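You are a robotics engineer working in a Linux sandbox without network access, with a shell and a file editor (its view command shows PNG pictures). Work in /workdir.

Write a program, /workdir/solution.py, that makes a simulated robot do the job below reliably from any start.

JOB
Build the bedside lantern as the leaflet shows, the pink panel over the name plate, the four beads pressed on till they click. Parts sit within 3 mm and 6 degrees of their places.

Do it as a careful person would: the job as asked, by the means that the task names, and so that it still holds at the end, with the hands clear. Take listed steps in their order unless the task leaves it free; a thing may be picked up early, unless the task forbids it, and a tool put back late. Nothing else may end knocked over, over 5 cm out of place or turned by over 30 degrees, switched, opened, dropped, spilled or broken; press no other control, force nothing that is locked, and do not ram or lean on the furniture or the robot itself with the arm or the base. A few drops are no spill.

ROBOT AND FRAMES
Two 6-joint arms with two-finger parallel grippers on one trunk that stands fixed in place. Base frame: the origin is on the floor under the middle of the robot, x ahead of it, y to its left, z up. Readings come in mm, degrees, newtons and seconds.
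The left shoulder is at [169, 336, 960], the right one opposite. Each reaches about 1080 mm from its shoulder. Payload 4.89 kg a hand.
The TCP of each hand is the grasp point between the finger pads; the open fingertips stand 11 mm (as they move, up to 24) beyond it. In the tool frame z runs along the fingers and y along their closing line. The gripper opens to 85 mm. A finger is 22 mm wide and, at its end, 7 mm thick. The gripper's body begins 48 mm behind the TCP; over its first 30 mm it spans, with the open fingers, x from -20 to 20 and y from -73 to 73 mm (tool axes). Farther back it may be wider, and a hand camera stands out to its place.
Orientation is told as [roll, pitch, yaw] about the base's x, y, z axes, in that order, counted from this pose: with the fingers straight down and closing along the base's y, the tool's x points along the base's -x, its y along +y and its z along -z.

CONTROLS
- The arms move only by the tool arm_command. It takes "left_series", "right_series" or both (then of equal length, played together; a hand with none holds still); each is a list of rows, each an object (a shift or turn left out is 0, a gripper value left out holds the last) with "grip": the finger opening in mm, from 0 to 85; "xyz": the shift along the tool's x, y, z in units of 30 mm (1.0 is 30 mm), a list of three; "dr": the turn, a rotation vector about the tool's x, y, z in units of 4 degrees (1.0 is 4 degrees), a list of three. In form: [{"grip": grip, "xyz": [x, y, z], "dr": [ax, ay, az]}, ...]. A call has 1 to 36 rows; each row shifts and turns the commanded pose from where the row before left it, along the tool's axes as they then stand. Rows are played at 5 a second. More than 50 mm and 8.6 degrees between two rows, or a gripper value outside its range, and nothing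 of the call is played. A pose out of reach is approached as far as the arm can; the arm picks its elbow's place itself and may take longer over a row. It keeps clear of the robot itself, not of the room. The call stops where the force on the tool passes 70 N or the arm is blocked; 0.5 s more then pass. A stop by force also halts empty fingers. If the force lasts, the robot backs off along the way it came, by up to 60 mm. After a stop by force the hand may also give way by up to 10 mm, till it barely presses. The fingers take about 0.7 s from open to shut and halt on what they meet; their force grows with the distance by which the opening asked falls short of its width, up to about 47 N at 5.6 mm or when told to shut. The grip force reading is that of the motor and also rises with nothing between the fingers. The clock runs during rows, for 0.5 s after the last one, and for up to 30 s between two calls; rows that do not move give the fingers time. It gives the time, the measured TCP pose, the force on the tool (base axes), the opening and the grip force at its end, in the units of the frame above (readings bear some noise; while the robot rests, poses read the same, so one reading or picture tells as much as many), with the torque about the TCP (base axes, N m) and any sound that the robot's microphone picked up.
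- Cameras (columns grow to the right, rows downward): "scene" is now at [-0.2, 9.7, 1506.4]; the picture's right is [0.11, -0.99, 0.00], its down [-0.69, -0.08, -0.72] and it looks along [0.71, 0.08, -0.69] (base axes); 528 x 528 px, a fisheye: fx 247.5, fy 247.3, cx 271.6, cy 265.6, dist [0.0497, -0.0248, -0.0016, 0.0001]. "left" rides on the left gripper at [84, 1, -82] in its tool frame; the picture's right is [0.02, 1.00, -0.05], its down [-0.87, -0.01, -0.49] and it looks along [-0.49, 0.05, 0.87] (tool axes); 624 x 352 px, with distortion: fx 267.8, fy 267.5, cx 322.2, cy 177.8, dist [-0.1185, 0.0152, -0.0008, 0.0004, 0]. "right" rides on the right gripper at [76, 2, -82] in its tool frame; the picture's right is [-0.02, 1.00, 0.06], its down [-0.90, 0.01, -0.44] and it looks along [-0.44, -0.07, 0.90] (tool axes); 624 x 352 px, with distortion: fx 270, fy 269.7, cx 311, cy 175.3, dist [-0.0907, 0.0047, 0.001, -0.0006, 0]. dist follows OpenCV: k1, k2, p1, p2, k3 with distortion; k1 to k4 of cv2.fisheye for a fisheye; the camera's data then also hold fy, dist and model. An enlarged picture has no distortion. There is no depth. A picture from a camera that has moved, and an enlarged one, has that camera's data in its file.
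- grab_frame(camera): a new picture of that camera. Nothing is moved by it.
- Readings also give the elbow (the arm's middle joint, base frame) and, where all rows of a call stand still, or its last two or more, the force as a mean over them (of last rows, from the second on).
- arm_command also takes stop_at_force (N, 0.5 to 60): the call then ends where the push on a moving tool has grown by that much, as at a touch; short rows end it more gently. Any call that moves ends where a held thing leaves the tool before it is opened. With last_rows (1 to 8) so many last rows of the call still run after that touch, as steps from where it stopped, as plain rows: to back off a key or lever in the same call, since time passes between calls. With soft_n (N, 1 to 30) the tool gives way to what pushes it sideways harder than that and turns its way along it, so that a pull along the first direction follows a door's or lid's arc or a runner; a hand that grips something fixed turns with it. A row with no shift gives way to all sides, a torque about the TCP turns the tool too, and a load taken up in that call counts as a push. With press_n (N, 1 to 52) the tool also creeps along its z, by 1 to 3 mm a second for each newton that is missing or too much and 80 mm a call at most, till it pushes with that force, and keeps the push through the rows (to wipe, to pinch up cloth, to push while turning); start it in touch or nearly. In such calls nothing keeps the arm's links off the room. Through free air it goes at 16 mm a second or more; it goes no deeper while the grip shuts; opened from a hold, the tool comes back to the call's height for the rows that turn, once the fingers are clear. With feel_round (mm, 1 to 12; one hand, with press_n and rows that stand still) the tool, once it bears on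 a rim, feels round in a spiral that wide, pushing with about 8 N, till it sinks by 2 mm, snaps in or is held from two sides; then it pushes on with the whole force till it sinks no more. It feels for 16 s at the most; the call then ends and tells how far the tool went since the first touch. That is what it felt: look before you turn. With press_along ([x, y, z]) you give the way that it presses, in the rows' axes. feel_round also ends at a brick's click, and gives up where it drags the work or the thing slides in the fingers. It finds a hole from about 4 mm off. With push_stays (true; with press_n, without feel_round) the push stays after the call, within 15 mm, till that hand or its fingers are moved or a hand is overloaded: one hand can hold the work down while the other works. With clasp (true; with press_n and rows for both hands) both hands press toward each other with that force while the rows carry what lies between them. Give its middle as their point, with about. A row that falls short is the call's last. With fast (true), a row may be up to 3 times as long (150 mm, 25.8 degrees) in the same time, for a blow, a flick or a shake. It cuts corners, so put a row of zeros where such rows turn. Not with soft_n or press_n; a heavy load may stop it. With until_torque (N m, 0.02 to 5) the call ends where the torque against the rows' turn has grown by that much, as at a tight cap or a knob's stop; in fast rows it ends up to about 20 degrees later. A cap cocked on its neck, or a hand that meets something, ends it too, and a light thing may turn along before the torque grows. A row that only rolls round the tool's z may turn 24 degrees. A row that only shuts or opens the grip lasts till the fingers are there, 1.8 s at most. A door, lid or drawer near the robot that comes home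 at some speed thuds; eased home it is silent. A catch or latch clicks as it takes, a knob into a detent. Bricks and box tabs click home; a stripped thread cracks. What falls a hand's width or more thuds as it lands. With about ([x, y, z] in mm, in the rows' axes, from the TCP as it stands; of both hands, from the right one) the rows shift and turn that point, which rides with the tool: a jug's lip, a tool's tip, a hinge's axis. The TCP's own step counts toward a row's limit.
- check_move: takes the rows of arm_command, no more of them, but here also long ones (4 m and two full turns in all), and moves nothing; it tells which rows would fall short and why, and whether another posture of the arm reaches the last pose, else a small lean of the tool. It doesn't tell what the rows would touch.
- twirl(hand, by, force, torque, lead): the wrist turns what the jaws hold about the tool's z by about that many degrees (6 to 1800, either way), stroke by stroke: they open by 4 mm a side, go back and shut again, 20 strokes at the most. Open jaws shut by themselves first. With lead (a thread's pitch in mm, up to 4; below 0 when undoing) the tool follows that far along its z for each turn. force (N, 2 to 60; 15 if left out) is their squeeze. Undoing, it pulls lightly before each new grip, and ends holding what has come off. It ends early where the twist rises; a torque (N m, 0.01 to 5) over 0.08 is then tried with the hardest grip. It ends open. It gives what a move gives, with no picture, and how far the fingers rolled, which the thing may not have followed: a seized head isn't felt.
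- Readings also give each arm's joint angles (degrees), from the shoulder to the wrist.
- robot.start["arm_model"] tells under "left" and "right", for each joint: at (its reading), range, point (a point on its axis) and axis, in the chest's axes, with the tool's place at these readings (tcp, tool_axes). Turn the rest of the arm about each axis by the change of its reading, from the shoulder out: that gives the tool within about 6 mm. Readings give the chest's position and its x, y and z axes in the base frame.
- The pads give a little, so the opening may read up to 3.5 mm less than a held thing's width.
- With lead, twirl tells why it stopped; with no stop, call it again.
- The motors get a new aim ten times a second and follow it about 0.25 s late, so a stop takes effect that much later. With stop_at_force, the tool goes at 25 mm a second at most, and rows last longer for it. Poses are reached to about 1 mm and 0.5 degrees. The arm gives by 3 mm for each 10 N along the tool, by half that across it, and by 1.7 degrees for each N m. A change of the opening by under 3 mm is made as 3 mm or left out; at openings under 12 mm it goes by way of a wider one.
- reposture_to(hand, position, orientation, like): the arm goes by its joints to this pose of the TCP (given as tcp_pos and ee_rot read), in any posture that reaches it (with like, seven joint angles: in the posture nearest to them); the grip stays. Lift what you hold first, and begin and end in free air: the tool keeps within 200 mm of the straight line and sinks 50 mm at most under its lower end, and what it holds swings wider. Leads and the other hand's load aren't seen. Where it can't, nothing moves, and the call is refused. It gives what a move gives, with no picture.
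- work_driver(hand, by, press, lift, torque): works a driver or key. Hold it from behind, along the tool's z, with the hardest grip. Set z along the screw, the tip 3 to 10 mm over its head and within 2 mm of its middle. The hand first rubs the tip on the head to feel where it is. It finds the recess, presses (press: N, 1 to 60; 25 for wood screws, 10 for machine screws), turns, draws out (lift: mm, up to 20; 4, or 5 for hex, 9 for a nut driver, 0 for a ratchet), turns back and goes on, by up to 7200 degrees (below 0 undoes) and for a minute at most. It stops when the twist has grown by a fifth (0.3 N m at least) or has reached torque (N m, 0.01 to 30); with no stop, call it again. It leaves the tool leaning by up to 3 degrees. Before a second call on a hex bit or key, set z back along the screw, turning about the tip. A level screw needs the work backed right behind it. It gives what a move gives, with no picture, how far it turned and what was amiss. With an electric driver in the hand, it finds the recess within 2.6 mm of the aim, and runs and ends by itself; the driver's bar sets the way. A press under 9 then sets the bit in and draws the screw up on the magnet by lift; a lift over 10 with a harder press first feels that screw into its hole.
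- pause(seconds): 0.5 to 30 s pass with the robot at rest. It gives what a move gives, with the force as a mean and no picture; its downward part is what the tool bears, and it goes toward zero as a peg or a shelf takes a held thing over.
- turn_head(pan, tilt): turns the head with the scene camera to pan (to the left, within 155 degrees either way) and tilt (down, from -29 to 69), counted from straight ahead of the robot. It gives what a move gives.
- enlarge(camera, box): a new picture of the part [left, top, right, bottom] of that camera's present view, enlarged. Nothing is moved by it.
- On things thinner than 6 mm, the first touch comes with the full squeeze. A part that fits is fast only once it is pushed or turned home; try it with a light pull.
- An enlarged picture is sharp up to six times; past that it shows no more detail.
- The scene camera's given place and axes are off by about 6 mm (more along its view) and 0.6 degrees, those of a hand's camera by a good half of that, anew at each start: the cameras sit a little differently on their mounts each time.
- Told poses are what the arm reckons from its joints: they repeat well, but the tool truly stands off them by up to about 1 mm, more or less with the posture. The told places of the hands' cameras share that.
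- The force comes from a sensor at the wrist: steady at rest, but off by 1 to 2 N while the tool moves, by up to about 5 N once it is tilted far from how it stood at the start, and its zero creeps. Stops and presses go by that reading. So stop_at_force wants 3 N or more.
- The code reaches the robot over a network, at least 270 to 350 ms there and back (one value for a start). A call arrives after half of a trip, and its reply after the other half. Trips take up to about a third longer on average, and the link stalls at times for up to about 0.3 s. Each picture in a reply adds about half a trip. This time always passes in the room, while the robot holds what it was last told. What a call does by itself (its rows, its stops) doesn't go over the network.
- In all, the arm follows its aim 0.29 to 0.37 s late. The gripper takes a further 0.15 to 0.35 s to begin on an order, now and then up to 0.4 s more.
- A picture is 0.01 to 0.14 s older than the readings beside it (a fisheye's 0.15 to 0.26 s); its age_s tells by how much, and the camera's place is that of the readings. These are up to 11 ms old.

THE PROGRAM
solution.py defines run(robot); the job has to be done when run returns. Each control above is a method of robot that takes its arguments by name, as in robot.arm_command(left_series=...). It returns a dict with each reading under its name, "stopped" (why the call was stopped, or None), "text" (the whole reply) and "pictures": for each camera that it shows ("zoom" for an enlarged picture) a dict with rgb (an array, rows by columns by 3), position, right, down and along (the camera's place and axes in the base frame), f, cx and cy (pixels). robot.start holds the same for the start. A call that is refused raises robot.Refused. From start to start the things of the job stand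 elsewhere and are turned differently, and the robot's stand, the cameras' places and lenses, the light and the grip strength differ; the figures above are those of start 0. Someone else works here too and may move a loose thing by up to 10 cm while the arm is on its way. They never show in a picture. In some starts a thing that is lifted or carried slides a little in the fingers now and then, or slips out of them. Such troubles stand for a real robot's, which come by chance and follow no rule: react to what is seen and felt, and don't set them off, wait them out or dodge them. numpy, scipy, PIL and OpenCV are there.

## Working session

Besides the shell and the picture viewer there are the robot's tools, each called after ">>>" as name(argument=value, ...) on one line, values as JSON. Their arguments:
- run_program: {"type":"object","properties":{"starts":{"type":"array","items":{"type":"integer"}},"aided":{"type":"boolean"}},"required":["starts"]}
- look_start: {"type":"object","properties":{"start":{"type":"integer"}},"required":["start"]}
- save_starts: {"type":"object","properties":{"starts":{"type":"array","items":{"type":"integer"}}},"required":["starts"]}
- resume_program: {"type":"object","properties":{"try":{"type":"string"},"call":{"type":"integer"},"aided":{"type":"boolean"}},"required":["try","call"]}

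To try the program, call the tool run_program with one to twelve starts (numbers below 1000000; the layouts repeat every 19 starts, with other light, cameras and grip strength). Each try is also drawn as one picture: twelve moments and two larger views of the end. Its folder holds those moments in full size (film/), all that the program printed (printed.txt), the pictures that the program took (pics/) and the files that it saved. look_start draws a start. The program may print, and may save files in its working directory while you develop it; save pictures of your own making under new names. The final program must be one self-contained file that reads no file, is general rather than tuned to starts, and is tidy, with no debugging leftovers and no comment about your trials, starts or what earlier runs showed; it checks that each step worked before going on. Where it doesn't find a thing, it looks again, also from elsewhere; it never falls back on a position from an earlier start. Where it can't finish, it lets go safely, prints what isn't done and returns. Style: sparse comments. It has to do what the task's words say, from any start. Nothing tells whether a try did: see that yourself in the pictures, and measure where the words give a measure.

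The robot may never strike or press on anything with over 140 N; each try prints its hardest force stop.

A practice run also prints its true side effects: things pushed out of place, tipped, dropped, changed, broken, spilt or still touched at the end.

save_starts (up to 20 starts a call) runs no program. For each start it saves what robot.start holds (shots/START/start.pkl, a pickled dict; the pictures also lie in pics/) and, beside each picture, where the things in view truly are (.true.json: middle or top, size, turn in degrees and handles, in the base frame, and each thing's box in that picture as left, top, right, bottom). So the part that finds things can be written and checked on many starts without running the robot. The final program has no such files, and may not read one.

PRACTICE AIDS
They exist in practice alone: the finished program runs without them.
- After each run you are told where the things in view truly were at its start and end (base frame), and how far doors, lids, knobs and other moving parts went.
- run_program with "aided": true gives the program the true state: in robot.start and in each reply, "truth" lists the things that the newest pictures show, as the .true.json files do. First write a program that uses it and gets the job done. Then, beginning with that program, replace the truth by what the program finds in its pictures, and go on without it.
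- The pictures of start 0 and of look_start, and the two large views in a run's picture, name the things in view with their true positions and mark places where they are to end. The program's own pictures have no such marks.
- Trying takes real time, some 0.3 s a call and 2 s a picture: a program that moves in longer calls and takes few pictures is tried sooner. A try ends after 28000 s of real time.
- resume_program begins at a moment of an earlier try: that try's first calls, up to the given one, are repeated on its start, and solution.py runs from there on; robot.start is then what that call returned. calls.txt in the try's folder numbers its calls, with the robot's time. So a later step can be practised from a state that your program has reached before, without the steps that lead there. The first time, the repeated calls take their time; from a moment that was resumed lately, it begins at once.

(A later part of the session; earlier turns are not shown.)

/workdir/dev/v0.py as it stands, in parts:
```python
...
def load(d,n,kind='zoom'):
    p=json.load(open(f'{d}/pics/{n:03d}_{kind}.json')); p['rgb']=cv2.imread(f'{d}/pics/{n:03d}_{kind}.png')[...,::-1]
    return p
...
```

```bash
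cd /workdir && cat lg.sh dev/calls.py ov.py dev/falls.py dev/t20.py dev/off.py
```

```text
#!/bin/bash
# lg.sh run from to [exclude]
awk -v a=$2 -v b=$3 '$1>=a && $1<=b && $2 ~ /s$/' /workdir/runs/$1/printed.txt | grep -v "${4:- found }" | sed 's/  */ /g; s/^\([0-9]*\) [0-9]*s/\1/; s/\[ /[/g; s/ \]/]/g' | cut -c1-${W:-170}
import sys,pickle,numpy as np
L=pickle.load(open('/workdir/runs/'+sys.argv[1]+'/log.pkl','rb'))
for r in sys.argv[2:]:
  a,_,b=r.partition('-')
  for i in range(int(a),int(b or a)+1):
    l=L[i]; o=l['out']; k=l['args']
    if l['call']!='arm_command': print(i,l['call'],k.get('camera')); continue
    h='left' if 'left_series' in k else 'right'; rows=k[h+'_series']
    print(i,'%.1f'%o['clock'],h[0],len(rows),np.round(np.sum([r.get('xyz',[0,0,0]) for r in rows],0)*30,1).tolist(),{a:b for a,b in k.items() if 'series' not in a} or '','->',o[h+'_tcp_pos'],o[h+'_ee_rot'],'F',o[h+'_ft_force'],'op',o[h+'_opening'],(o['stopped'] or '')[:18])
exec(open('/workdir/dev/off.py').read())
# ov.py ncols scale run call call ... run call ...
ims=[]
for a in sys.argv[3:]:
    if '_' in a: R=Run(a); name=a; continue
    i=max(j for j in R.files if j<=int(a)); v=R.view(i); im=draw(v,[])
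    for P in v.log.get('ov',[]):
        for x,y,k in P:
            if max(abs(x),abs(y))<3000: cv2.circle(im,(int(x*16),int(y*16)),13,(0,255,0) if k>.6 else (0,255,255) if k>.15 else (255,0,255),-1,cv2.LINE_AA,shift=4)
    cv2.putText(im,name[4:]+' %d'%i,(3,14),0,.5,(255,255,0),1); ims.append(im)
show(ims,int(sys.argv[1]),float(sys.argv[2]))
exec(open('/workdir/dev/off.py').read())
# falls.py prefix scale ncols : first close view after every drop
ims=[]
for d in sorted(glob.glob('runs/'+sys.argv[1]+'*')):
    R=Run(d[5:]); F=R.at('s +fallen ')
    for i in R.at('s SLIPPED'):
        f=[j for j in F if j>i][:2]
        if not f: continue
        j=[k for k in R.files if k<=f[-1]][-2]; v=R.view(j); im=draw(v,[])
        cv2.putText(im,d[14:]+' %d'%j,(3,24),0,.9,(255,255,0),2); ims.append(im)
show(ims,int(sys.argv[3]),float(sys.argv[2]))
exec(open('/workdir/dev/off.py').read())
def trace(*a,**k): pass
class FR:
    def __init__(s,R): 
        s.start=dict(R.L[0]['out']); s.start['pictures']={c:dict(p,rgb=np.zeros((352,624,3))) for c,p in s.start['pictures'].items()}
rng=np.random.default_rng(1)
for d in ('011_start67','011_start68','011_start72','011_start57'):
    R=Run(d); i=max(R.files) if d!='011_start57' else 243; b=Builder(FR(R)); b.world=W=R.world(i); W.held=None; b.measured=b.arms
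    fl=[t for t in W.loose if t.fallen]
    print(d,W.base.pose[:3,3],W.size,[(t.kind,t.pose[:2,3]) for t in W.fixtures])
    tests=fl[:1]
    while len(tests)<7:
        T=pose(W.base.pose[0,3]+rng.uniform(-200,150),rng.uniform(-150,150),W.level+1.5,yaw=rng.uniform(0,360))@pose(roll=90)@pose(z=-56)
        t=Thing('pink',W.size,T); t.fallen=True
        if clearance([t.body],W.cloud())>3: tests.append(t)
    for t in tests:
        t0=time.process_time(); p=b.plan_tipping(t)
        print('  ',t.middle,'z',t.pose[:3,2],p and ('%.0f'%p.cost,p.key,p.arm.name,p.stop is not None and round(tilt_of(p.stop)),round(heading(p.in_hand[2,[2,0]]))),'%.1fs'%(time.process_time()-t0))
import sys,glob,pickle,json,time
for _f in sorted(glob.glob('/workdir/src/[a-y]_*.py')): exec(compile(open(_f).read(),_f,'exec'))
np.set_printoptions(precision=2,suppress=True,linewidth=170)
class Cam:
    def __init__(s): s.correction=np.eye(4); s.gains=np.ones(3); s.hue_shift=0
def balance0(v):
    p=v.picture['rgb'][::4,::4].reshape(-1,3).astype(float); g=np.ones(3)
    for t in(.35,.2,.15):
        q=p/g; m=(np.ptp(q,axis=1)<t*q.max(1))&(q.max(1)>70)&(p.max(1)<245); g=np.median(p[m]/p[m].mean(1,keepdims=True),0)
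    v.camera.gains=g/[1.025,1.02,.955]; v.refresh()
    h=v.hsv.reshape(-1,3); m=(h[:,0]<34)&(h[:,1]>.3)&(h[:,1]<.6)&(h[:,2]>.15); v.camera.hue_shift=np.median(h[m,0])-20; v.refresh()
def pics(d):
    L=pickle.load(open(d+'/log.pkl','rb')); fs=sorted(glob.glob(d+'/pics/*_zoom.png'),key=lambda f:int(f.split('/')[-1].split('_')[0])); out=[]; last=None
    cams={c:Cam() for c in('left','right','scene')}
    for l in L:
        if 'clock' in l['out']: last=l['out']
        if l['call']=='enlarge':
            f=fs[len(out)]; p=dict(l['out']['pictures']['zoom']); p['rgb']=cv2.imread(f)[...,::-1]
            c=l['args']['camera']; v=View(p,cams[c]); v.tag=l['tag']; v.file=f; v.name=c; v.read=last; v.truth=l['out'].get('truth'); out.append(v)
            if c!='scene':
                v.H=pose(*last[c+'_tcp_pos'],*last[c+'_ee_rot']); v.op=last[c+'_opening']; v.blockers=[(hand_model(v.op)[:6],v.H)]
    done=set()
    for v in out:
        if v.name not in done and v.tag in('sbase','cal','base0','posts','bead'): balance0(v); done.add(v.name)
    for v in out: v.refresh()
    return out
def truth(d):
    L=pickle.load(open(d+'/log.pkl','rb')); T=[]
    for l in L:
        for t in l['out'].get('truth',[]):
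            if not any(u['name']==t['name'] and norm(np.subtract(u['centre'],t['centre']))<5 for u in T): T.append(t)
    return T
def tp(t): return pose(t['centre'][0],t['centre'][1],t['foot_top_z'][0],yaw=t['yaw'])
def draw(v,ots,sc=1):
    im=cv2.resize(np.ascontiguousarray(v.rgb[...,::-1]*1.25).clip(0,255).astype(np.uint8),None,fx=sc,fy=sc,interpolation=cv2.INTER_CUBIC)
    for o,T in ots:
        if not len(o.points): continue
        ok=(abs(o.misses(T)+o.swell)<np.maximum(1.2,.5/o.grain))*o.trust if hasattr(o,'edges') else np.ones(len(o.points))
        for u,k in zip(v.project(apply(T,o.points)),ok):
            if abs(u).max()<3000: cv2.circle(im,tuple((((u+.5)*sc-.5)*16).astype(int).tolist()),14,(0,255,0) if k>.6 else (0,255,255) if k>.15 else (255,0,255),-1,cv2.LINE_AA,shift=4)
    return im
def show(ims,n=3,sc=1):
    ims=[cv2.resize(i,None,fx=sc,fy=sc,interpolation=cv2.INTER_AREA) for i in ims]
    h=max(i.shape[0] for i in ims); w=max(i.shape[1] for i in ims)
    ims=[np.pad(i,((0,h-i.shape[0]),(0,w-i.shape[1]),(0,0))) for i in ims]
    while len(ims)%n: ims.append(ims[0]*0)
    cv2.imwrite('/workdir/m.jpg',np.vstack([np.hstack(ims[i:i+n]) for i in range(0,len(ims),n)]),[1,90])
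def calib(V,h,B,s,tags=('cal',)):
    M=model_of('base',s); vs=[v for v in V if v.name==h and v.tag in tags]
    pl=lambda v:(lambda x:v.told@inv(pose(*x[:6]))@inv(v.told)@B@pose(*x[6:9],yaw=x[9])@scaling(1+x[10]))
    x,O=fit([(v,M,pl(v),[]) for v in vs],[3,3,4,.4,.4,.4,5,5,.3,3,.03],10)
    sup=[o.support(pl(v)(x)) for o,v in zip(O,vs)]
    vs[0].camera.correction=pose(*x[:6])
    for v in V:
        if v.name==h: v.refresh()
    return B@pose(*x[6:9],yaw=x[9]),s*(1+x[10]),x,sup
import os
if os.path.exists('/workdir/m.jpg'): os.remove('/workdir/m.jpg')
def trace(*a): print(*a)
def scene_cal(V,b):
    u=[v for v in V if v.tag=='sbase'][0]; M=model_of('base',b['size'][0]/132)
    for k in range(2):
        x,O=fit([(u,M,lambda x:u.pose@inv(pose(*x))@u.inverse@tp(b),[])],[4,4,6,.5,.5,.5],25 if k==0 else 5)
        u.camera.correction=u.camera.correction@pose(*x); u.refresh()
    for v in V: v.refresh()
def kind_of(t):
    n=t['name']
    return n.split()[0] if n.endswith('panel') else n.split()[-1]
def err(th,T):
    c=[t for t in T if kind_of(t)==th.kind.split()[-1]]
    if not c: return None
    m=th.middle if th.kind in KINDS else th.pose[:3,3]
    t=min(c,key=lambda t:norm(t['centre']-m)); return m-t['centre'],wrap(yaw_of(th.pose)-t['yaw'],KINDS[th.kind].symmetry if th.kind in KINDS else 360)
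def lab(v):
    C=dict(wood=(30,70,130),brass=(0,170,255),red=(0,0,255),pink=(255,100,255),yellow=(0,255,255),green=(0,200,0),blue=(255,80,0))
    im=np.zeros(v.rgb.shape)
    for k,c in C.items(): m=v.mask(k)[...,None]; im=im*(1-m)+m*c
    return im.astype(np.uint8)
import re
class Run:
    def __init__(s,d):
        s.d='/workdir/runs/'+d; s.L=pickle.load(open(s.d+'/log.pkl','rb')); s.txt=open(s.d+'/printed.txt').read()
        fs=sorted(glob.glob(s.d+'/pics/*_zoom.png'),key=lambda f:int(f.split('/')[-1].split('_')[0]))
        s.files=dict(zip([i for i,l in enumerate(s.L) if l['call']=='enlarge'],fs)); s.cams={}
    def at(s,pat): return [int(m.split()[0]) for m in s.txt.split('\n') if re.search(pat,m) and re.match(r'\d+ \d+s',m)]
    def pic(s,i):
        p=dict(s.L[i]['out']['pictures']['zoom']); p['rgb']=cv2.imread(s.files[i])[...,::-1]; return p
    def view(s,i):
        l=s.L[i]; n=l['args']['camera']; c=Cam()
        if 'cam' in l: c.correction,c.gains,c.hue_shift=l['cam']
        else:
            if n not in s.cams:
                m=re.findall(r'adjust %s \[(.*?)\] \[(.*?)\]'%n,s.txt)[-1]; c.correction=pose(*map(float,m[0].split()),*map(float,m[1].split()))
                balance0(View(s.pic([j for j in s.files if s.L[j]['args']['camera']==n][n=='scene']),c)); s.cams[n]=c
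            c=s.cams[n]
        v=View(s.pic(i),c); v.name=n; v.truth=[t for t in l['out'].get('truth',[]) if 'size' in t]; v.log=l
        if n!='scene':
            r=[x['out'] for x in s.L[:i] if 'clock' in x['out']][-1]; v.H=pose(*r[n+'_tcp_pos'],*r[n+'_ee_rot']); v.op=r[n+'_opening']; v.blockers=[(hand_model(v.op)[:6],v.H)]
        return v
    @property
    def size(s): return float(re.findall(r'adjust .*\] (\d\.\d{4}) ',s.txt)[-1])
    def world(s,i):
        w=s.L[i]['world']
        def T(d):
            if not d: return None
            t=Thing(d['kind'],d['size'],d['pose'].copy(),d['slot']); t.sure=d['sure']; t.fallen=d['fallen']; return t
        W=World(T(w['base'])); W.held=T(w['held']); W.in_hand=w['in_hand']
        for n in('fitted','loose','fixtures'): setattr(W,n,[T(d) for d in w[n]])
        return W
```

```bash
cd /workdir && for r in 012_start77 012_start80 012_start88; do echo == $r; grep -E '^[0-9]+ [0-9]+s (SLIPPED|TIP UP|  met|SETBACK|GAVE UP|  opening|  placed|fetch (blue|green|yellow|pink)|HANDOVER|  fallen)' runs/$r/printed.txt | awk '$1>150' | sed 's/  */ /g; s/array//g' | cut -c1-150 | grep -v placed | head -70; done
```

```text
== 012_start77
159 366s SLIPPED green [ 609.9 40.5 1006.8]
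166 383s fallen green [0.96 0.96 0.96 0.96 0.96] (([588.85, -26.47, 735.74]), ([ 0.52, 0.86, -0. ])) | err [0.85 0.53 0.74] tilt 90
172 401s fallen green [0.99 0.99 0.98 0.98 0.98] (([588.16, -26.47, 736.37]), ([-0.52, -0.86, 0.01])) | err [0.16 0.53 1.37] tilt 90
172 401s TIP UP ('rub', 3) left cost 300 49
177 431s met False [ 18.99 -12.38 -0.68] [-2.2 1.6 1.3]
178 433s SETBACK green it can't be tipped up
186 457s fallen green [0.98 0.98 0.98 0.98 0.98] (([592.24, -27.99, 735.87]), ([-0.53, -0.85, -0. ])) | err [0.24 0.01 0.87] tilt 90
186 457s TIP UP ('rub', 3) left cost 362 50
192 493s met False [ 19.46 -13.14 -0.53] [-2.1 1. 2.1]
193 496s SETBACK green it can't be tipped up
201 519s fallen green [0.98 0.98 0.98 0.98 0.98] (([595.2 , -27.5 , 735.79]), ([0.55, 0.83, 0. ])) | err [0.2 0.5 0.79] tilt 90
201 519s TIP UP ('rub', 3) left cost 421 50
207 555s met False [ 20.44 -13.16 -0.63] [-2.7 1.3 2.8]
208 558s SETBACK green it can't be tipped up
216 582s fallen green [0.98 0.98 0.98 0.98 0.98] (([596.81, -26.97, 736.11]), ([-0.57, -0.82, -0. ])) | err [-0.19 1.03 1.11] tilt 90
216 582s TIP UP ('rub', 3) left cost 484 50
223 620s met False [ 20.38 -13.66 -1.06] [-1.8 1.7 2.7]
224 622s SETBACK green it can't be tipped up
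232 646s fallen green [0.99 0.99 0.99 0.99 0.99] (([597.33, -27.28, 736.17]), ([0.57, 0.82, 0.01])) | err [0.33 0.72 1.17] tilt 90
232 646s TIP UP ('rub', 3) left cost 546 50
239 684s met False [ 19.05 -12.52 -0.89] [-1.5 1. 2.4]
240 686s SETBACK green it can't be tipped up
248 711s fallen green [0.98 0.98 0.98 0.98 0.98] (([597.32, -27.12, 736.26]), ([-0.57, -0.82, -0. ])) | err [0.32 0.88 1.26] tilt 90
248 711s TIP UP ('rub', 3) left cost 604 50
254 747s met False [ 20.16 -13.7 -1.41] [-1.8 1.4 2.2]
255 750s SETBACK green it can't be tipped up
263 774s fallen green [0.98 0.98 0.98 0.98 0.98] (([597.29, -27.17, 736.56]), ([-0.57, -0.82, -0.01])) | err [0.29 0.83 1.56] tilt 90
263 774s TIP UP ('wedge', 3) left cost 306 50
271 813s met True [ 4.11 -2.33 2.63] [ 0.2 -0.8 -0.2]
273 823s opening 0.0
275 827s SETBACK green the grip missed
275 827s GAVE UP green: the grip missed
275 827s fetch blue right cost 24 [ 742.93 -115.23 740.39] yaw -69 lean 1/0
287 866s SLIPPED blue [ 697.9 59.1 1007.8]
296 893s fallen blue [0.96 0.96 0.96 0.96 0.96] (([757.9 , 16.18, 735.32]), ([-0.76, 0.64, 0. ])) | err [-1.1 0.18 0.32] tilt 90
302 912s fallen blue [0.98 0.98 0.98 0.98 0.98] (([758.61, 16.45, 735.52]), ([-0.76, 0.65, 0.01])) | err [-0.39 0.45 0.52] tilt 90
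302 912s SETBACK blue it can't be taken as it lies
302 912s SETBACK blue it can't be taken as it lies
302 912s GAVE UP blue: it can't be taken as it lies
309 940s fallen yellow [0.95 0.95 0.95 0.95 0.95] (([ 664.51, -144.85, 757.94]), ([0.93, 0.35, 0.08])) | err [-0.49 0.15 0.94] tilt 95
315 958s fallen yellow [0.99 0.99 0.99 0.99 0.99] (([ 664.73, -144.95, 758.02]), ([-0.93, -0.35, -0.09])) | err [-0.27 0.05 1.02] tilt 95
315 958s SETBACK yellow it can't be taken as it lies
315 958s SETBACK yellow it can't be taken as it lies
315 958s GAVE UP yellow: it can't be taken as it lies
315 958s fetch pink right cost 20 [ 741.1 -238.6 740.56] yaw -68 lean 4/0
324 985s SLIPPED pink [ 679.8 144.3 1008.8]
333 1010s fallen pink [0.97 0.97 0.97 0.97 0.97] (([643.38, 257.92, 752.29]), ([-0.65, 0.75, -0.12])) | err [-0.62 -0.08 0.29] tilt 96
339 1029s fallen pink [0.99 0.99 0.99 0.99 0.99] (([643.16, 258.13, 752.42]), ([-0.66, 0.75, -0.11])) | err [-0.84 0.13 0.42] tilt 96
339 1029s TIP UP ('wedge', 1) left cost 325 41
345 1061s met True [-4.71 -4.08 -0.31] [ 1.1 0.7 -0.3]
354 1098s fetch pink right cost 0 [ 585.44 39.66 1004.1 ] yaw 90 lean 45/-0
== 012_start80
169 368s fetch green left cost 19 [733.97 162.11 740.85] yaw -95 lean 2/0
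178 388s SLIPPED green [ 706.3 29.9 1025.3]
185 406s fallen green [0.91 0.91 0.91 0.91 0.91] (([667.81, 162.21, 746.24]), ([-0.99, 0.12, 0.04])) | err [-0.19 0.21 0.24] tilt 89
191 425s fallen green [0.95 0.95 0.95 0.95 0.95] (([668.26, 162.37, 747. ]), ([-0.99, 0.12, 0.04])) | err [0.26 0.37 1. ] tilt 89
191 425s TIP UP ('wedge', 4) left cost 559 48
197 458s met True [17.45 -2.73 2.26] [0.1 0.4 1.9]
199 469s opening 0.0
201 473s SETBACK green the grip missed
210 499s fallen green [0.96 0.95 0.95 0.95 0.95] (([689.59, 162.15, 746.59]), ([ 1. , -0.06, -0.04])) | err [-0.41 0.15 0.59] tilt 89
210 499s TIP UP ('wedge', 4) left cost 607 48
216 534s met True [16.39 -2.08 2.78] [0.3 0.3 2.2]
218 545s opening 0.0
220 548s SETBACK green the grip missed
229 575s fallen green [0.8 0.8 0.8 0.8 0.8] (([709.77, 161.39, 746.45]), ([ 1. , -0.01, -0.04])) | err [-0.23 0.39 0.45] tilt 89
229 575s TIP UP ('scoop', 4) right cost 306 False
234 600s met False [-0.18 -0.85 7.14] [-1.6 -0.4 2.9]
236 609s opening 0.0
238 612s SETBACK green the grip missed
246 640s fallen green [0.92 0.92 0.92 0.92 0.92] (([732.78, 156.85, 745.58]), ([-1. , -0.06, 0.04])) | err [-0.22 -0.15 -0.42] tilt 89
252 659s fallen green [0.96 0.96 0.96 0.96 0.96] (([732.99, 156.99, 746.2 ]), ([-1. , -0.06, 0.03])) | err [-0.01 -0.01 0.2 ] tilt 89
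252 659s TIP UP ('scoop', -4) right cost 309 False
256 682s met False [-0.5 1.2 7.76] [-1.1 -0.3 -1. ]
258 691s opening 0.0
260 695s SETBACK green the grip missed
268 721s fallen green [0.77 0.76 0.75 0.74 0.74] (([758.04, 151.3 , 743.82]), ([ 0.99, 0.13, -0.03])) | err [ 0.04 0.3 -0.18] tilt 89
274 740s fallen green [0.87 0.87 0.87 0.86 0.86] (([757.73, 151.44, 744.72]), ([-0.99, -0.13, 0.03])) | err [-0.27 0.44 0.72] tilt 89
274 740s SETBACK green it can't be taken as it lies
274 740s GAVE UP green: it can't be taken as it lies
274 740s fetch blue left cost 27 [855.84 280.95 740.48] yaw -84 lean 4/0
283 764s SLIPPED blue [ 650. 16.6 1025.1]
290 780s fallen blue [0.92 0.92 0.92 0.92 0.92] (([693.89, 67.36, 754.48]), ([-0.31, 0.94, -0.12])) | err [-0.11 0.36 -0.52] tilt 83
296 799s fallen blue [0.98 0.98 0.98 0.98 0.98] (([693.81, 67.75, 755.44]), ([-0.31, 0.94, -0.13])) | err [-0.19 0.75 0.44] tilt 83
296 799s SETBACK blue it can't be taken as it lies
296 799s SETBACK blue it can't be taken as it lies
296 799s GAVE UP blue: it can't be taken as it lies
296 799s SETBACK yellow it can't be taken as it lies
296 799s SETBACK yellow it can't be taken as it lies
296 799s GAVE UP yellow: it can't be taken as it lies
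296 799s fetch pink left cost 21 [809.77 275.87 740.52] yaw -84 lean 5/0
305 822s SLIPPED pink [ 651.4 77.6 1026.4]
312 840s fallen pink [0.97 0.97 0.97 0.97 0.96] (([704.61, 159.79, 750.94]), ([-0.97, -0.24, 0.02])) | err [-0.39 0.79 -0.06] tilt 90
318 858s fallen pink [1. 1. 1. 1. 1.] (([704.82, 159.62, 751.5 ]), ([-0.97, -0.24, 0.02])) | err [-0.18 0.62 0.5 ] tilt 90
318 858s TIP UP ('scoop', -4) left cost 108 False
321 873s met False [-0.22 -0.77 3.91] [ 1.6 1.5 -0.2]
323 882s opening 0.0
325 885s SETBACK pink the grip missed
333 902s fallen pink [0.98 0.98 0.98 0.98 0.98] (([711.09, 160.7 , 751.46]), ([ 0.97, 0.25, -0.02])) | err [0.09 0.7 0.46] tilt 90
333 902s TIP UP ('scoop', -4) left cost 167 False
336 918s met False [-0.23 -1.29 1.18] [ 1.5 1. -0.4]
338 926s opening 0.0
340 930s SETBACK pink the grip missed
346 946s fallen pink [0.96 0.96 0.96 0.96 0.96] (([752.71, 159.08, 751.18]), ([ 0.99, 0.12, -0.02])) | err [-0.29 0.08 0.18] tilt 89
352 964s fallen pink [0.99 0.99 0.99 0.99 0.99] (([752.81, 159.16, 751.17]), ([-0.99, -0.12, 0.03])) | err [-0.19 0.16 0.17] tilt 89
352 964s TIP UP ('scoop', -4) right cost 465 False
356 988s met False [-0.22 1.18 2.27] [-1.4 0.2 3.2]
358 997s opening 0.0
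360 1000s SETBACK pink the grip missed
367 1027s fallen pink [0.88 0.88 0.88 0.88 0.87] (([781.82, 158.13, 746.83]), ([ 1. , 0.04, -0.04])) | err [0.82 1.13 0.83] tilt 89
373 1045s fallen pink [0.89 0.89 0.89 0.89 0.89] (([781.4 , 157.64, 747.15]), ([-1. , -0.05, 0.03])) | err [0.4 0.64 1.15] tilt 89
373 1045s TIP UP ('scoop', -4) right cost 548 False
377 1066s met False [-1.82 -0.18 7.66] [-1.9 0.5 2.4]
379 1075s opening 0.0
381 1079s SETBACK pink the grip missed
393 1115s fallen pink [0.97 0.97 0.97 0.97 0.96] (([804.26, 153.93, 746.97]), ([ 0.99, 0.13, -0.03])) | err [-0.74 -0.07 0.97] tilt 89
393 1115s TIP UP ('wedge', 2) left cost 549 32
399 1147s met True [ 0.52 -3.69 -0.16] [-0.7 0.4 -0.7]
401 1156s SETBACK pink it can't be tipped up
410 1181s fallen pink [0.87 0.87 0.87 0.86 0.86] (([807.24, 144.15, 746.87]), ([-0.99, -0.14, 0.03])) | err [0.24 0.15 0.87] tilt 89
410 1181s TIP UP ('scoop', 2) left cost 312 False
413 1195s met False [-0.74 0.05 8.05] [-0.5 2.3 2.6]
== 012_start88
152 322s fetch blue left cost 15 [748.24 314.94 738.19] yaw 84 lean 2/0
162 344s SLIPPED blue [ 722.9 170.1 1027.2]
169 361s fallen blue [0.98 0.98 0.98 0.98 0.98] (([709.43, 315.14, 754.75]), ([-0.49, -0.87, -0.04])) | err [ 0.43 0.14 -0.25] tilt 88
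175 379s fallen blue [1. 1. 1. 1. 1.] (([709.43, 314.8 , 754.67]), ([0.49, 0.87, 0.04])) | err [ 0.43 -0.2 -0.33] tilt 88
175 379s SETBACK blue it can't be taken as it lies
175 379s SETBACK blue it can't be taken as it lies
175 379s GAVE UP blue: it can't be taken as it lies
175 379s fetch green left cost 39 [786.2 202.96 738.33] yaw -96 lean 3/0
184 402s SLIPPED green [ 680.9 93. 1026.8]
191 418s fallen green [0.91 0.91 0.9 0.9 0.9 ] (([833.66, 53.37, 734.38]), ([-0.85, 0.53, 0.02])) | err [1.66 0.37 1.38] tilt 90
197 435s fallen green [0.95 0.95 0.95 0.95 0.95] (([832.05, 53.37, 733.97]), ([ 0.85, -0.53, 0.01])) | err [0.05 0.37 0.97] tilt 90
197 435s TIP UP ('rub', 3) left cost 319 40
203 469s met False [ 19. -12.55 1.54] [-0.9 0.1 3.2]
204 472s SETBACK green it can't be tipped up
212 496s fallen green [0.96 0.96 0.96 0.95 0.95] (([833.18, 52.04, 733.99]), ([-0.82, 0.57, -0.01])) | err [0.18 0.04 0.99] tilt 90
212 496s TIP UP ('rub', 3) left cost 366 40
218 528s met True [ 4.07 -3.5 1. ] [-0.3 -0.3 0.2]
221 544s opening 0.0
223 548s SETBACK green the grip missed
233 574s fallen green [0.94 0.94 0.94 0.93 0.93] (([836.37, 49.82, 734.09]), ([-0.79, 0.62, -0.01])) | err [ 0.37 -0.18 1.09] tilt 90
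233 574s TIP UP ('rub', 3) left cost 422 40
240 611s met False [ 17.24 -15.79 1.05] [-1.4 1.6 3.5]
241 613s SETBACK green it can't be tipped up
249 637s fallen green [0.96 0.96 0.96 0.96 0.95] (([836.6 , 47.19, 733.62]), ([ 0.76, -0.65, 0.01])) | err [0.6 0.19 0.62] tilt 90
249 637s TIP UP ('rub', 3) left cost 483 27
256 675s met False [ 16.83 -15.57 1.48] [-0.7 1.7 4.3]
257 677s SETBACK green it can't be tipped up
265 702s fallen green [0.97 0.97 0.96 0.96 0.96] (([840.09, 41.47, 734.03]), ([ 0.74, -0.67, 0.01])) | err [0.09 0.47 1.03] tilt 90
265 702s TIP UP ('rub', 3) left cost 325 27
272 740s met False [ 17.92 -16.41 1.55] [-0.5 0.7 2.3]
273 742s SETBACK green it can't be tipped up
281 768s fallen green [0.96 0.96 0.95 0.95 0.95] (([842.39, 34.32, 733.86]), ([ 0.68, -0.73, 0.01])) | err [0.39 0.32 0.86] tilt 90
281 768s TIP UP ('rub', 3) left cost 593 28
287 804s met False [ 15.21 -16.65 1.44] [-0.7 1.2 3.5]
288 806s SETBACK green it can't be tipped up
296 833s fallen green [0.94 0.94 0.94 0.94 0.94] (([845.72, 26.34, 733.72]), ([ 0.66, -0.75, 0.01])) | err [0.72 0.34 0.72] tilt 90
296 833s TIP UP ('rub', 3) left cost 436 27
302 869s met False [ 14.24 -18.35 1.49] [-0.2 1.2 2.5]
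303 872s SETBACK green it can't be tipped up
303 872s GAVE UP green: it can't be tipped up
303 872s fetch yellow left cost 20 [794.39 308.34 738.25] yaw 83 lean 3/0
314 907s SLIPPED yellow [ 747.1 24.5 1025.6]
321 926s fallen yellow [0.97 0.97 0.97 0.97 0.97] (([833.09, 100.67, 736.08]), ([-0.94, -0.34, 0.02])) | err [ 1.09 -0.33 1.08] tilt 90
327 944s fallen yellow [0.98 0.98 0.98 0.98 0.98] (([832.44, 100.11, 736.01]), ([-0.94, -0.35, -0.01])) | err [ 0.44 -0.89 1.01] tilt 90
327 944s SETBACK yellow it can't be taken as it lies
327 944s SETBACK yellow it can't be taken as it lies
327 944s GAVE UP yellow: it can't be taken as it lies
327 944s fetch pink left cost 16 [734.65 208.63 738.34] yaw 83 lean 4/0
336 973s SLIPPED pink [ 655.8 -46.9 1000.9]
343 989s fallen pink [0.91 0.91 0.5 0.41 0.25] (([665.32, -34.9 , 817.19]), ([-0.01, -0.03, 1. ])) | err [3.32 1.1 1.19] tilt 0
349 1007s fallen pink [0.76 0.59 0.59 0.58 0.5 ] (([661.58, -38.38, 830.44]), ([-0.9 , 0.43, -0. ])) | err [-0.42 -2.38 14.44] tilt 0
349 1007s fetch pink right cost 27 [610.5 -14.29 830.18] yaw 155 lean 4/90
379 1095s SETBACK pink it can't be turned the right way up
394 1132s fallen pink [0.97 0.97 0.97 0.97 0.97] (([ 647.33, -281.32, 738.89]), ([0.12, 0.99, 0.01])) | err [ 1.33 -0.32 1.89] tilt 90
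394 1132s TIP UP ('rub', 4) left cost 313 38
399 1156s met False [23.91 -2.69 -1.93] [-2. -0.1 3.7]
400 1158s SETBACK pink it can't be tipped up
409 1184s fallen pink [0.99 0.99 0.99 0.99 0.99] (([ 671.18, -283.47, 738.11]), ([-0.12, -0.99, -0.01])) | err [ 0.18 -0.47 1.11] tilt 90
409 1184s TIP UP ('rub', -2) right cost 265 20
415 1215s met False [ 3.35 23.99 8.31] [ 0.6 -0.7 0.3]
416 1217s SETBACK pink it can't be tipped up
423 1239s fallen pink [0.93 0.92 0.92 0.91 0.9 ] (([ 671.19, -283.77, 737.98]), ([-0.12, -0.99, -0.01])) | err [ 0.19 -0.77 0.98] tilt 90
423 1239s TIP UP ('rub', -2) right cost 327 20
429 1269s met False [ 0.89 25.57 17.7 ] [ 0.7 -0.5 0. ]
430 1272s SETBACK pink it can't be tipped up
430 1272s GAVE UP pink: it can't be tipped up
```

```bash
cd /workdir && python3 dev/calls.py 012_start77 173-178 | cut -c1-220; python3 dev/calls.py 012_start88 213-222 | cut -c1-220; grep 'adjust' runs/012_start77/printed.txt | tail -1; head -c 600 runs/012_start77/calls.txt; sed -n 170,180p runs/012_start77/calls.txt | cut -c1-150
```

```text
173 411.6 r 23 [-13.4, -161.5, 86.2]  -> [633.2, -71.7, 791.8] [39.2, -32.7, 34.7] F [0.9, -0.3, 0.0] op 0.0 
174 415.2 r 18 [27.0, -26.6, 32.6] {'stop_at_force': 4} -> [633.6, -71.7, 757.7] [39.3, -32.7, 34.7] F [1.0, -0.7, 0.8] op 0.0 stopped in row 14 
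175 422.1 l 20 [282.0, -468.4, 330.4]  -> [522.6, 12.8, 787.9] [-2.0, 0.2, 59.0] F [-0.2, 0.4, -0.4] op 34.5 
176 426.6 l 19 [-0.1, 1.2, 35.0] {'stop_at_force': 4} -> [521.4, 12.9, 757.5] [-2.0, 0.2, 59.0] F [0.0, -0.3, 0.8] op 34.5 stopped in row 18 
177 431.0 l 17 [0.3, -30.5, 1.1] {'stop_at_force': 6} -> [547.3, -2.5, 757.4] [-2.0, 0.2, 58.5] F [-2.2, 1.6, 1.3] op 37.6 
178 433.4 l 7 [-0.1, 5.8, -40.2]  -> [542.2, 1.3, 796.8] [-2.0, 0.2, 58.5] F [0.0, -0.2, -1.0] op 37.2 
213 504.7 l 19 [467.5, -15.4, -207.9]  -> [400.8, 560.5, 1109.3] [0.1, -0.2, 29.6] F [-0.3, -0.4, -0.5] op 84.6 
214 510.6 r 22 [-395.2, 348.7, 517.9]  -> [881.2, -0.6, 790.1] [10.1, -38.6, 49.0] F [1.8, 0.3, -0.9] op 0.0 
215 514.2 r 18 [30.6, -6.7, 37.7] {'stop_at_force': 4} -> [881.1, 0.1, 757.6] [10.1, -38.6, 49.0] F [1.9, 0.4, 0.1] op 0.0 stopped in row 14 
216 521.4 l 24 [-411.9, -64.5, 334.8]  -> [760.8, 103.5, 784.7] [2.1, -0.9, -124.8] F [-0.1, -0.8, 1.2] op 35.9 
217 525.9 l 19 [0.5, -1.3, 35.0] {'stop_at_force': 4} -> [760.2, 103.7, 755.7] [2.0, -0.9, -124.8] F [0.4, 0.0, 0.9] op 35.9 stopped in row 18 
218 528.5 l 17 [0.3, 30.2, 1.1] {'stop_at_force': 6} -> [769.7, 96.1, 755.6] [2.0, -0.9, -124.8] F [-0.3, -0.3, 0.2] op 35.5 stopped in row 9 (
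219 538.2 l 36 [-0.0, 90.5, -36.1] {'stop_at_force': 25} -> [824.9, 59.2, 842.2] [45.0, -0.9, -125.2] F [-0.6, 0.1, 0.0] op 35.9 
220 541.9 l 14 [0.0, -23.6, 20.5] {'stop_at_force': 25} -> [823.1, 60.5, 810.3] [45.0, -0.9, -125.2] F [-0.8, -0.7, 0.2] op 35.9 
221 543.8 l 2 [0, 0, 0]  -> [823.1, 60.4, 810.4] [45.0, -0.9, -125.2] F [-0.6, -0.3, 0.2] op 0.0 
222 545.9 l 2 [0, 0, 0]  -> [823.1, 60.4, 810.4] [45.0, -0.9, -125.2] F [-0.5, -0.8, 0.2] op 35.9 
53 122s adjust right [1.12 2.97 7.15] [ 0.1   0.1  -0.37] [646.25  92.18 734.5 ] 1.0275 [0.94 0.99 0.97 0.93 0.91 0.93 0.93 0.93]
1 2.7 s arm_command
2 6.1 s arm_command
3 7.6 s turn_head
4 7.9 s grab_frame
5 8.5 s enlarge
6 10.3 s enlarge
7 10.8 s enlarge
8 11.6 s enlarge
9 12.2 s enlarge
10 14.4 s enlarge
11 21.5 s arm_command
12 22.0 s enlarge
13 25.9 s arm_command
14 26.3 s enlarge
15 30.4 s arm_command
16 30.7 s enlarge
17 34.6 s arm_command
18 35.0 s enlarge
19 41.5 s arm_command
20 44.7 s arm_command
21 46.4 s arm_command
22 51.8 s arm_command
23 52.2 s enlarge
24 56.0 s arm_command
25 56.3 s enlarge
26 60.2 s arm_command
27 60.5 s enlarge
28 64.3 s arm_command
29 64.6 s enlarge
30 70.6 s arm_command
31 71.0 s enl170 394.2 s enlarge
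171 400.6 s arm_command
172 400.9 s enlarge
173 411.6 s arm_command
174 415.2 s arm_command
175 422.1 s arm_command
176 426.6 s arm_command
177 431.0 s arm_command
178 433.4 s arm_command
179 440.0 s arm_command
180 442.2 s arm_command
```

```bash
cd /workdir && ls shots | sort -n | tr '\n' ' '; python3 - <<'E'
import json,glob,numpy as np
for s in sorted(map(int,[d.split('/')[1] for d in glob.glob('shots/*')]))[:40]:
    f=glob.glob(f'shots/{s}/pics/*scene*.true.json')
    T=json.load(open(f[0])); T=T if isinstance(T,list) else T.get('things',T)
    d={t['name']:t for t in T}
    if s==0: print(list(d))
    b=[t for t in T if 'base' in t['name']][0]; tr=[t for t in T if 'tray' in t['name']]; lf=[t for t in T if 'leaf' in t['name']]
    if s<24: print(s,'base',b['centre'][:2],b['yaw'],'s %.2f'%(b['size'][0]/132),[(t['centre'][:2],t['yaw'],t['size'][:2]) for t in tr],[(t['centre'][:2],t['yaw']) for t in lf])
E
```

```text
0 1 2 3 4 5 6 7 8 9 10 11 12 13 14 15 16 17 18 ['lantern base', 'battery candle', 'corner post', 'yellow lantern panel', 'pink lantern panel', 'blue lantern panel', 'green lantern panel', 'lantern roof', 'roof bead', 'lantern post tray']
0 base [899.0, 34.0] -26.0 s 1.07 [([875.0, -230.0], 86.0, [245.0, 287.0])] []
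1 base [646.0, 92.0] 146.0 s 1.03 [([616.0, 331.0], -85.0, [237.0, 278.0])] []
2 base [695.0, 192.0] -35.0 s 0.99 [([611.0, 500.0], -69.0, [228.0, 268.0])] []
3 base [564.0, 142.0] 120.0 s 1.06 [([620.0, -96.0], -78.0, [244.0, 287.0])] []
4 base [728.0, -44.0] -109.0 s 0.98 [([632.0, -306.0], -97.0, [226.0, 265.0]), ([684.0, 218.0], -95.0, [226.0, 265.0])] []
5 base [781.0, -67.0] 100.0 s 0.94 [([721.0, 196.0], -96.0, [215.0, 253.0])] []
6 base [590.0, -45.0] 153.0 s 1.00 [([630.0, 246.0], -107.0, [231.0, 271.0])] []
7 base [600.0, -84.0] 13.0 s 1.08 [([613.0, 228.0], 80.0, [248.0, 292.0])] []
8 base [744.0, -17.0] 72.0 s 0.94 [([611.0, 256.0], -105.0, [217.0, 254.0])] []
9 base [611.0, 19.0] 33.0 s 0.94 [([583.0, -239.0], -84.0, [216.0, 253.0])] []
10 base [657.0, 119.0] 0.0 s 1.05 [([591.0, 380.0], 100.0, [242.0, 284.0])] []
11 base [768.0, -180.0] -114.0 s 0.93 [([605.0, -427.0], 92.0, [214.0, 251.0])] []
12 base [681.0, 8.0] -24.0 s 1.00 [([637.0, -275.0], -98.0, [231.0, 271.0])] []
13 base [701.0, -56.0] 86.0 s 1.07 [([628.0, -320.0], 76.0, [245.0, 288.0])] []
14 base [657.0, 89.0] 115.0 s 0.92 [([686.0, -206.0], -75.0, [213.0, 250.0])] []
15 base [744.0, 21.0] 71.0 s 1.04 [([621.0, -298.0], 100.0, [239.0, 281.0])] []
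16 base [601.0, -131.0] -73.0 s 0.97 [([591.0, -344.0], -88.0, [223.0, 262.0])] []
17 base [626.0, -74.0] -102.0 s 1.04 [([640.0, 182.0], -110.0, [239.0, 281.0])] []
18 base [656.0, 136.0] -36.0 s 1.05 [([537.0, 393.0], 106.0, [242.0, 284.0])] []
```

```bash
cd /workdir && python3 - <<'E'
import cv2,glob,numpy as np
ims=[cv2.imread(glob.glob(f'shots/{s}/pics/*scene.png')[0])[130:430,80:460] for s in (0,1,2,3,4,5,6,7,8,9,10,11)]
cv2.imwrite('m.jpg',np.vstack([np.hstack(ims[i:i+4]) for i in (0,4,8)]),[1,90])
E
```

```text
(no output)
```

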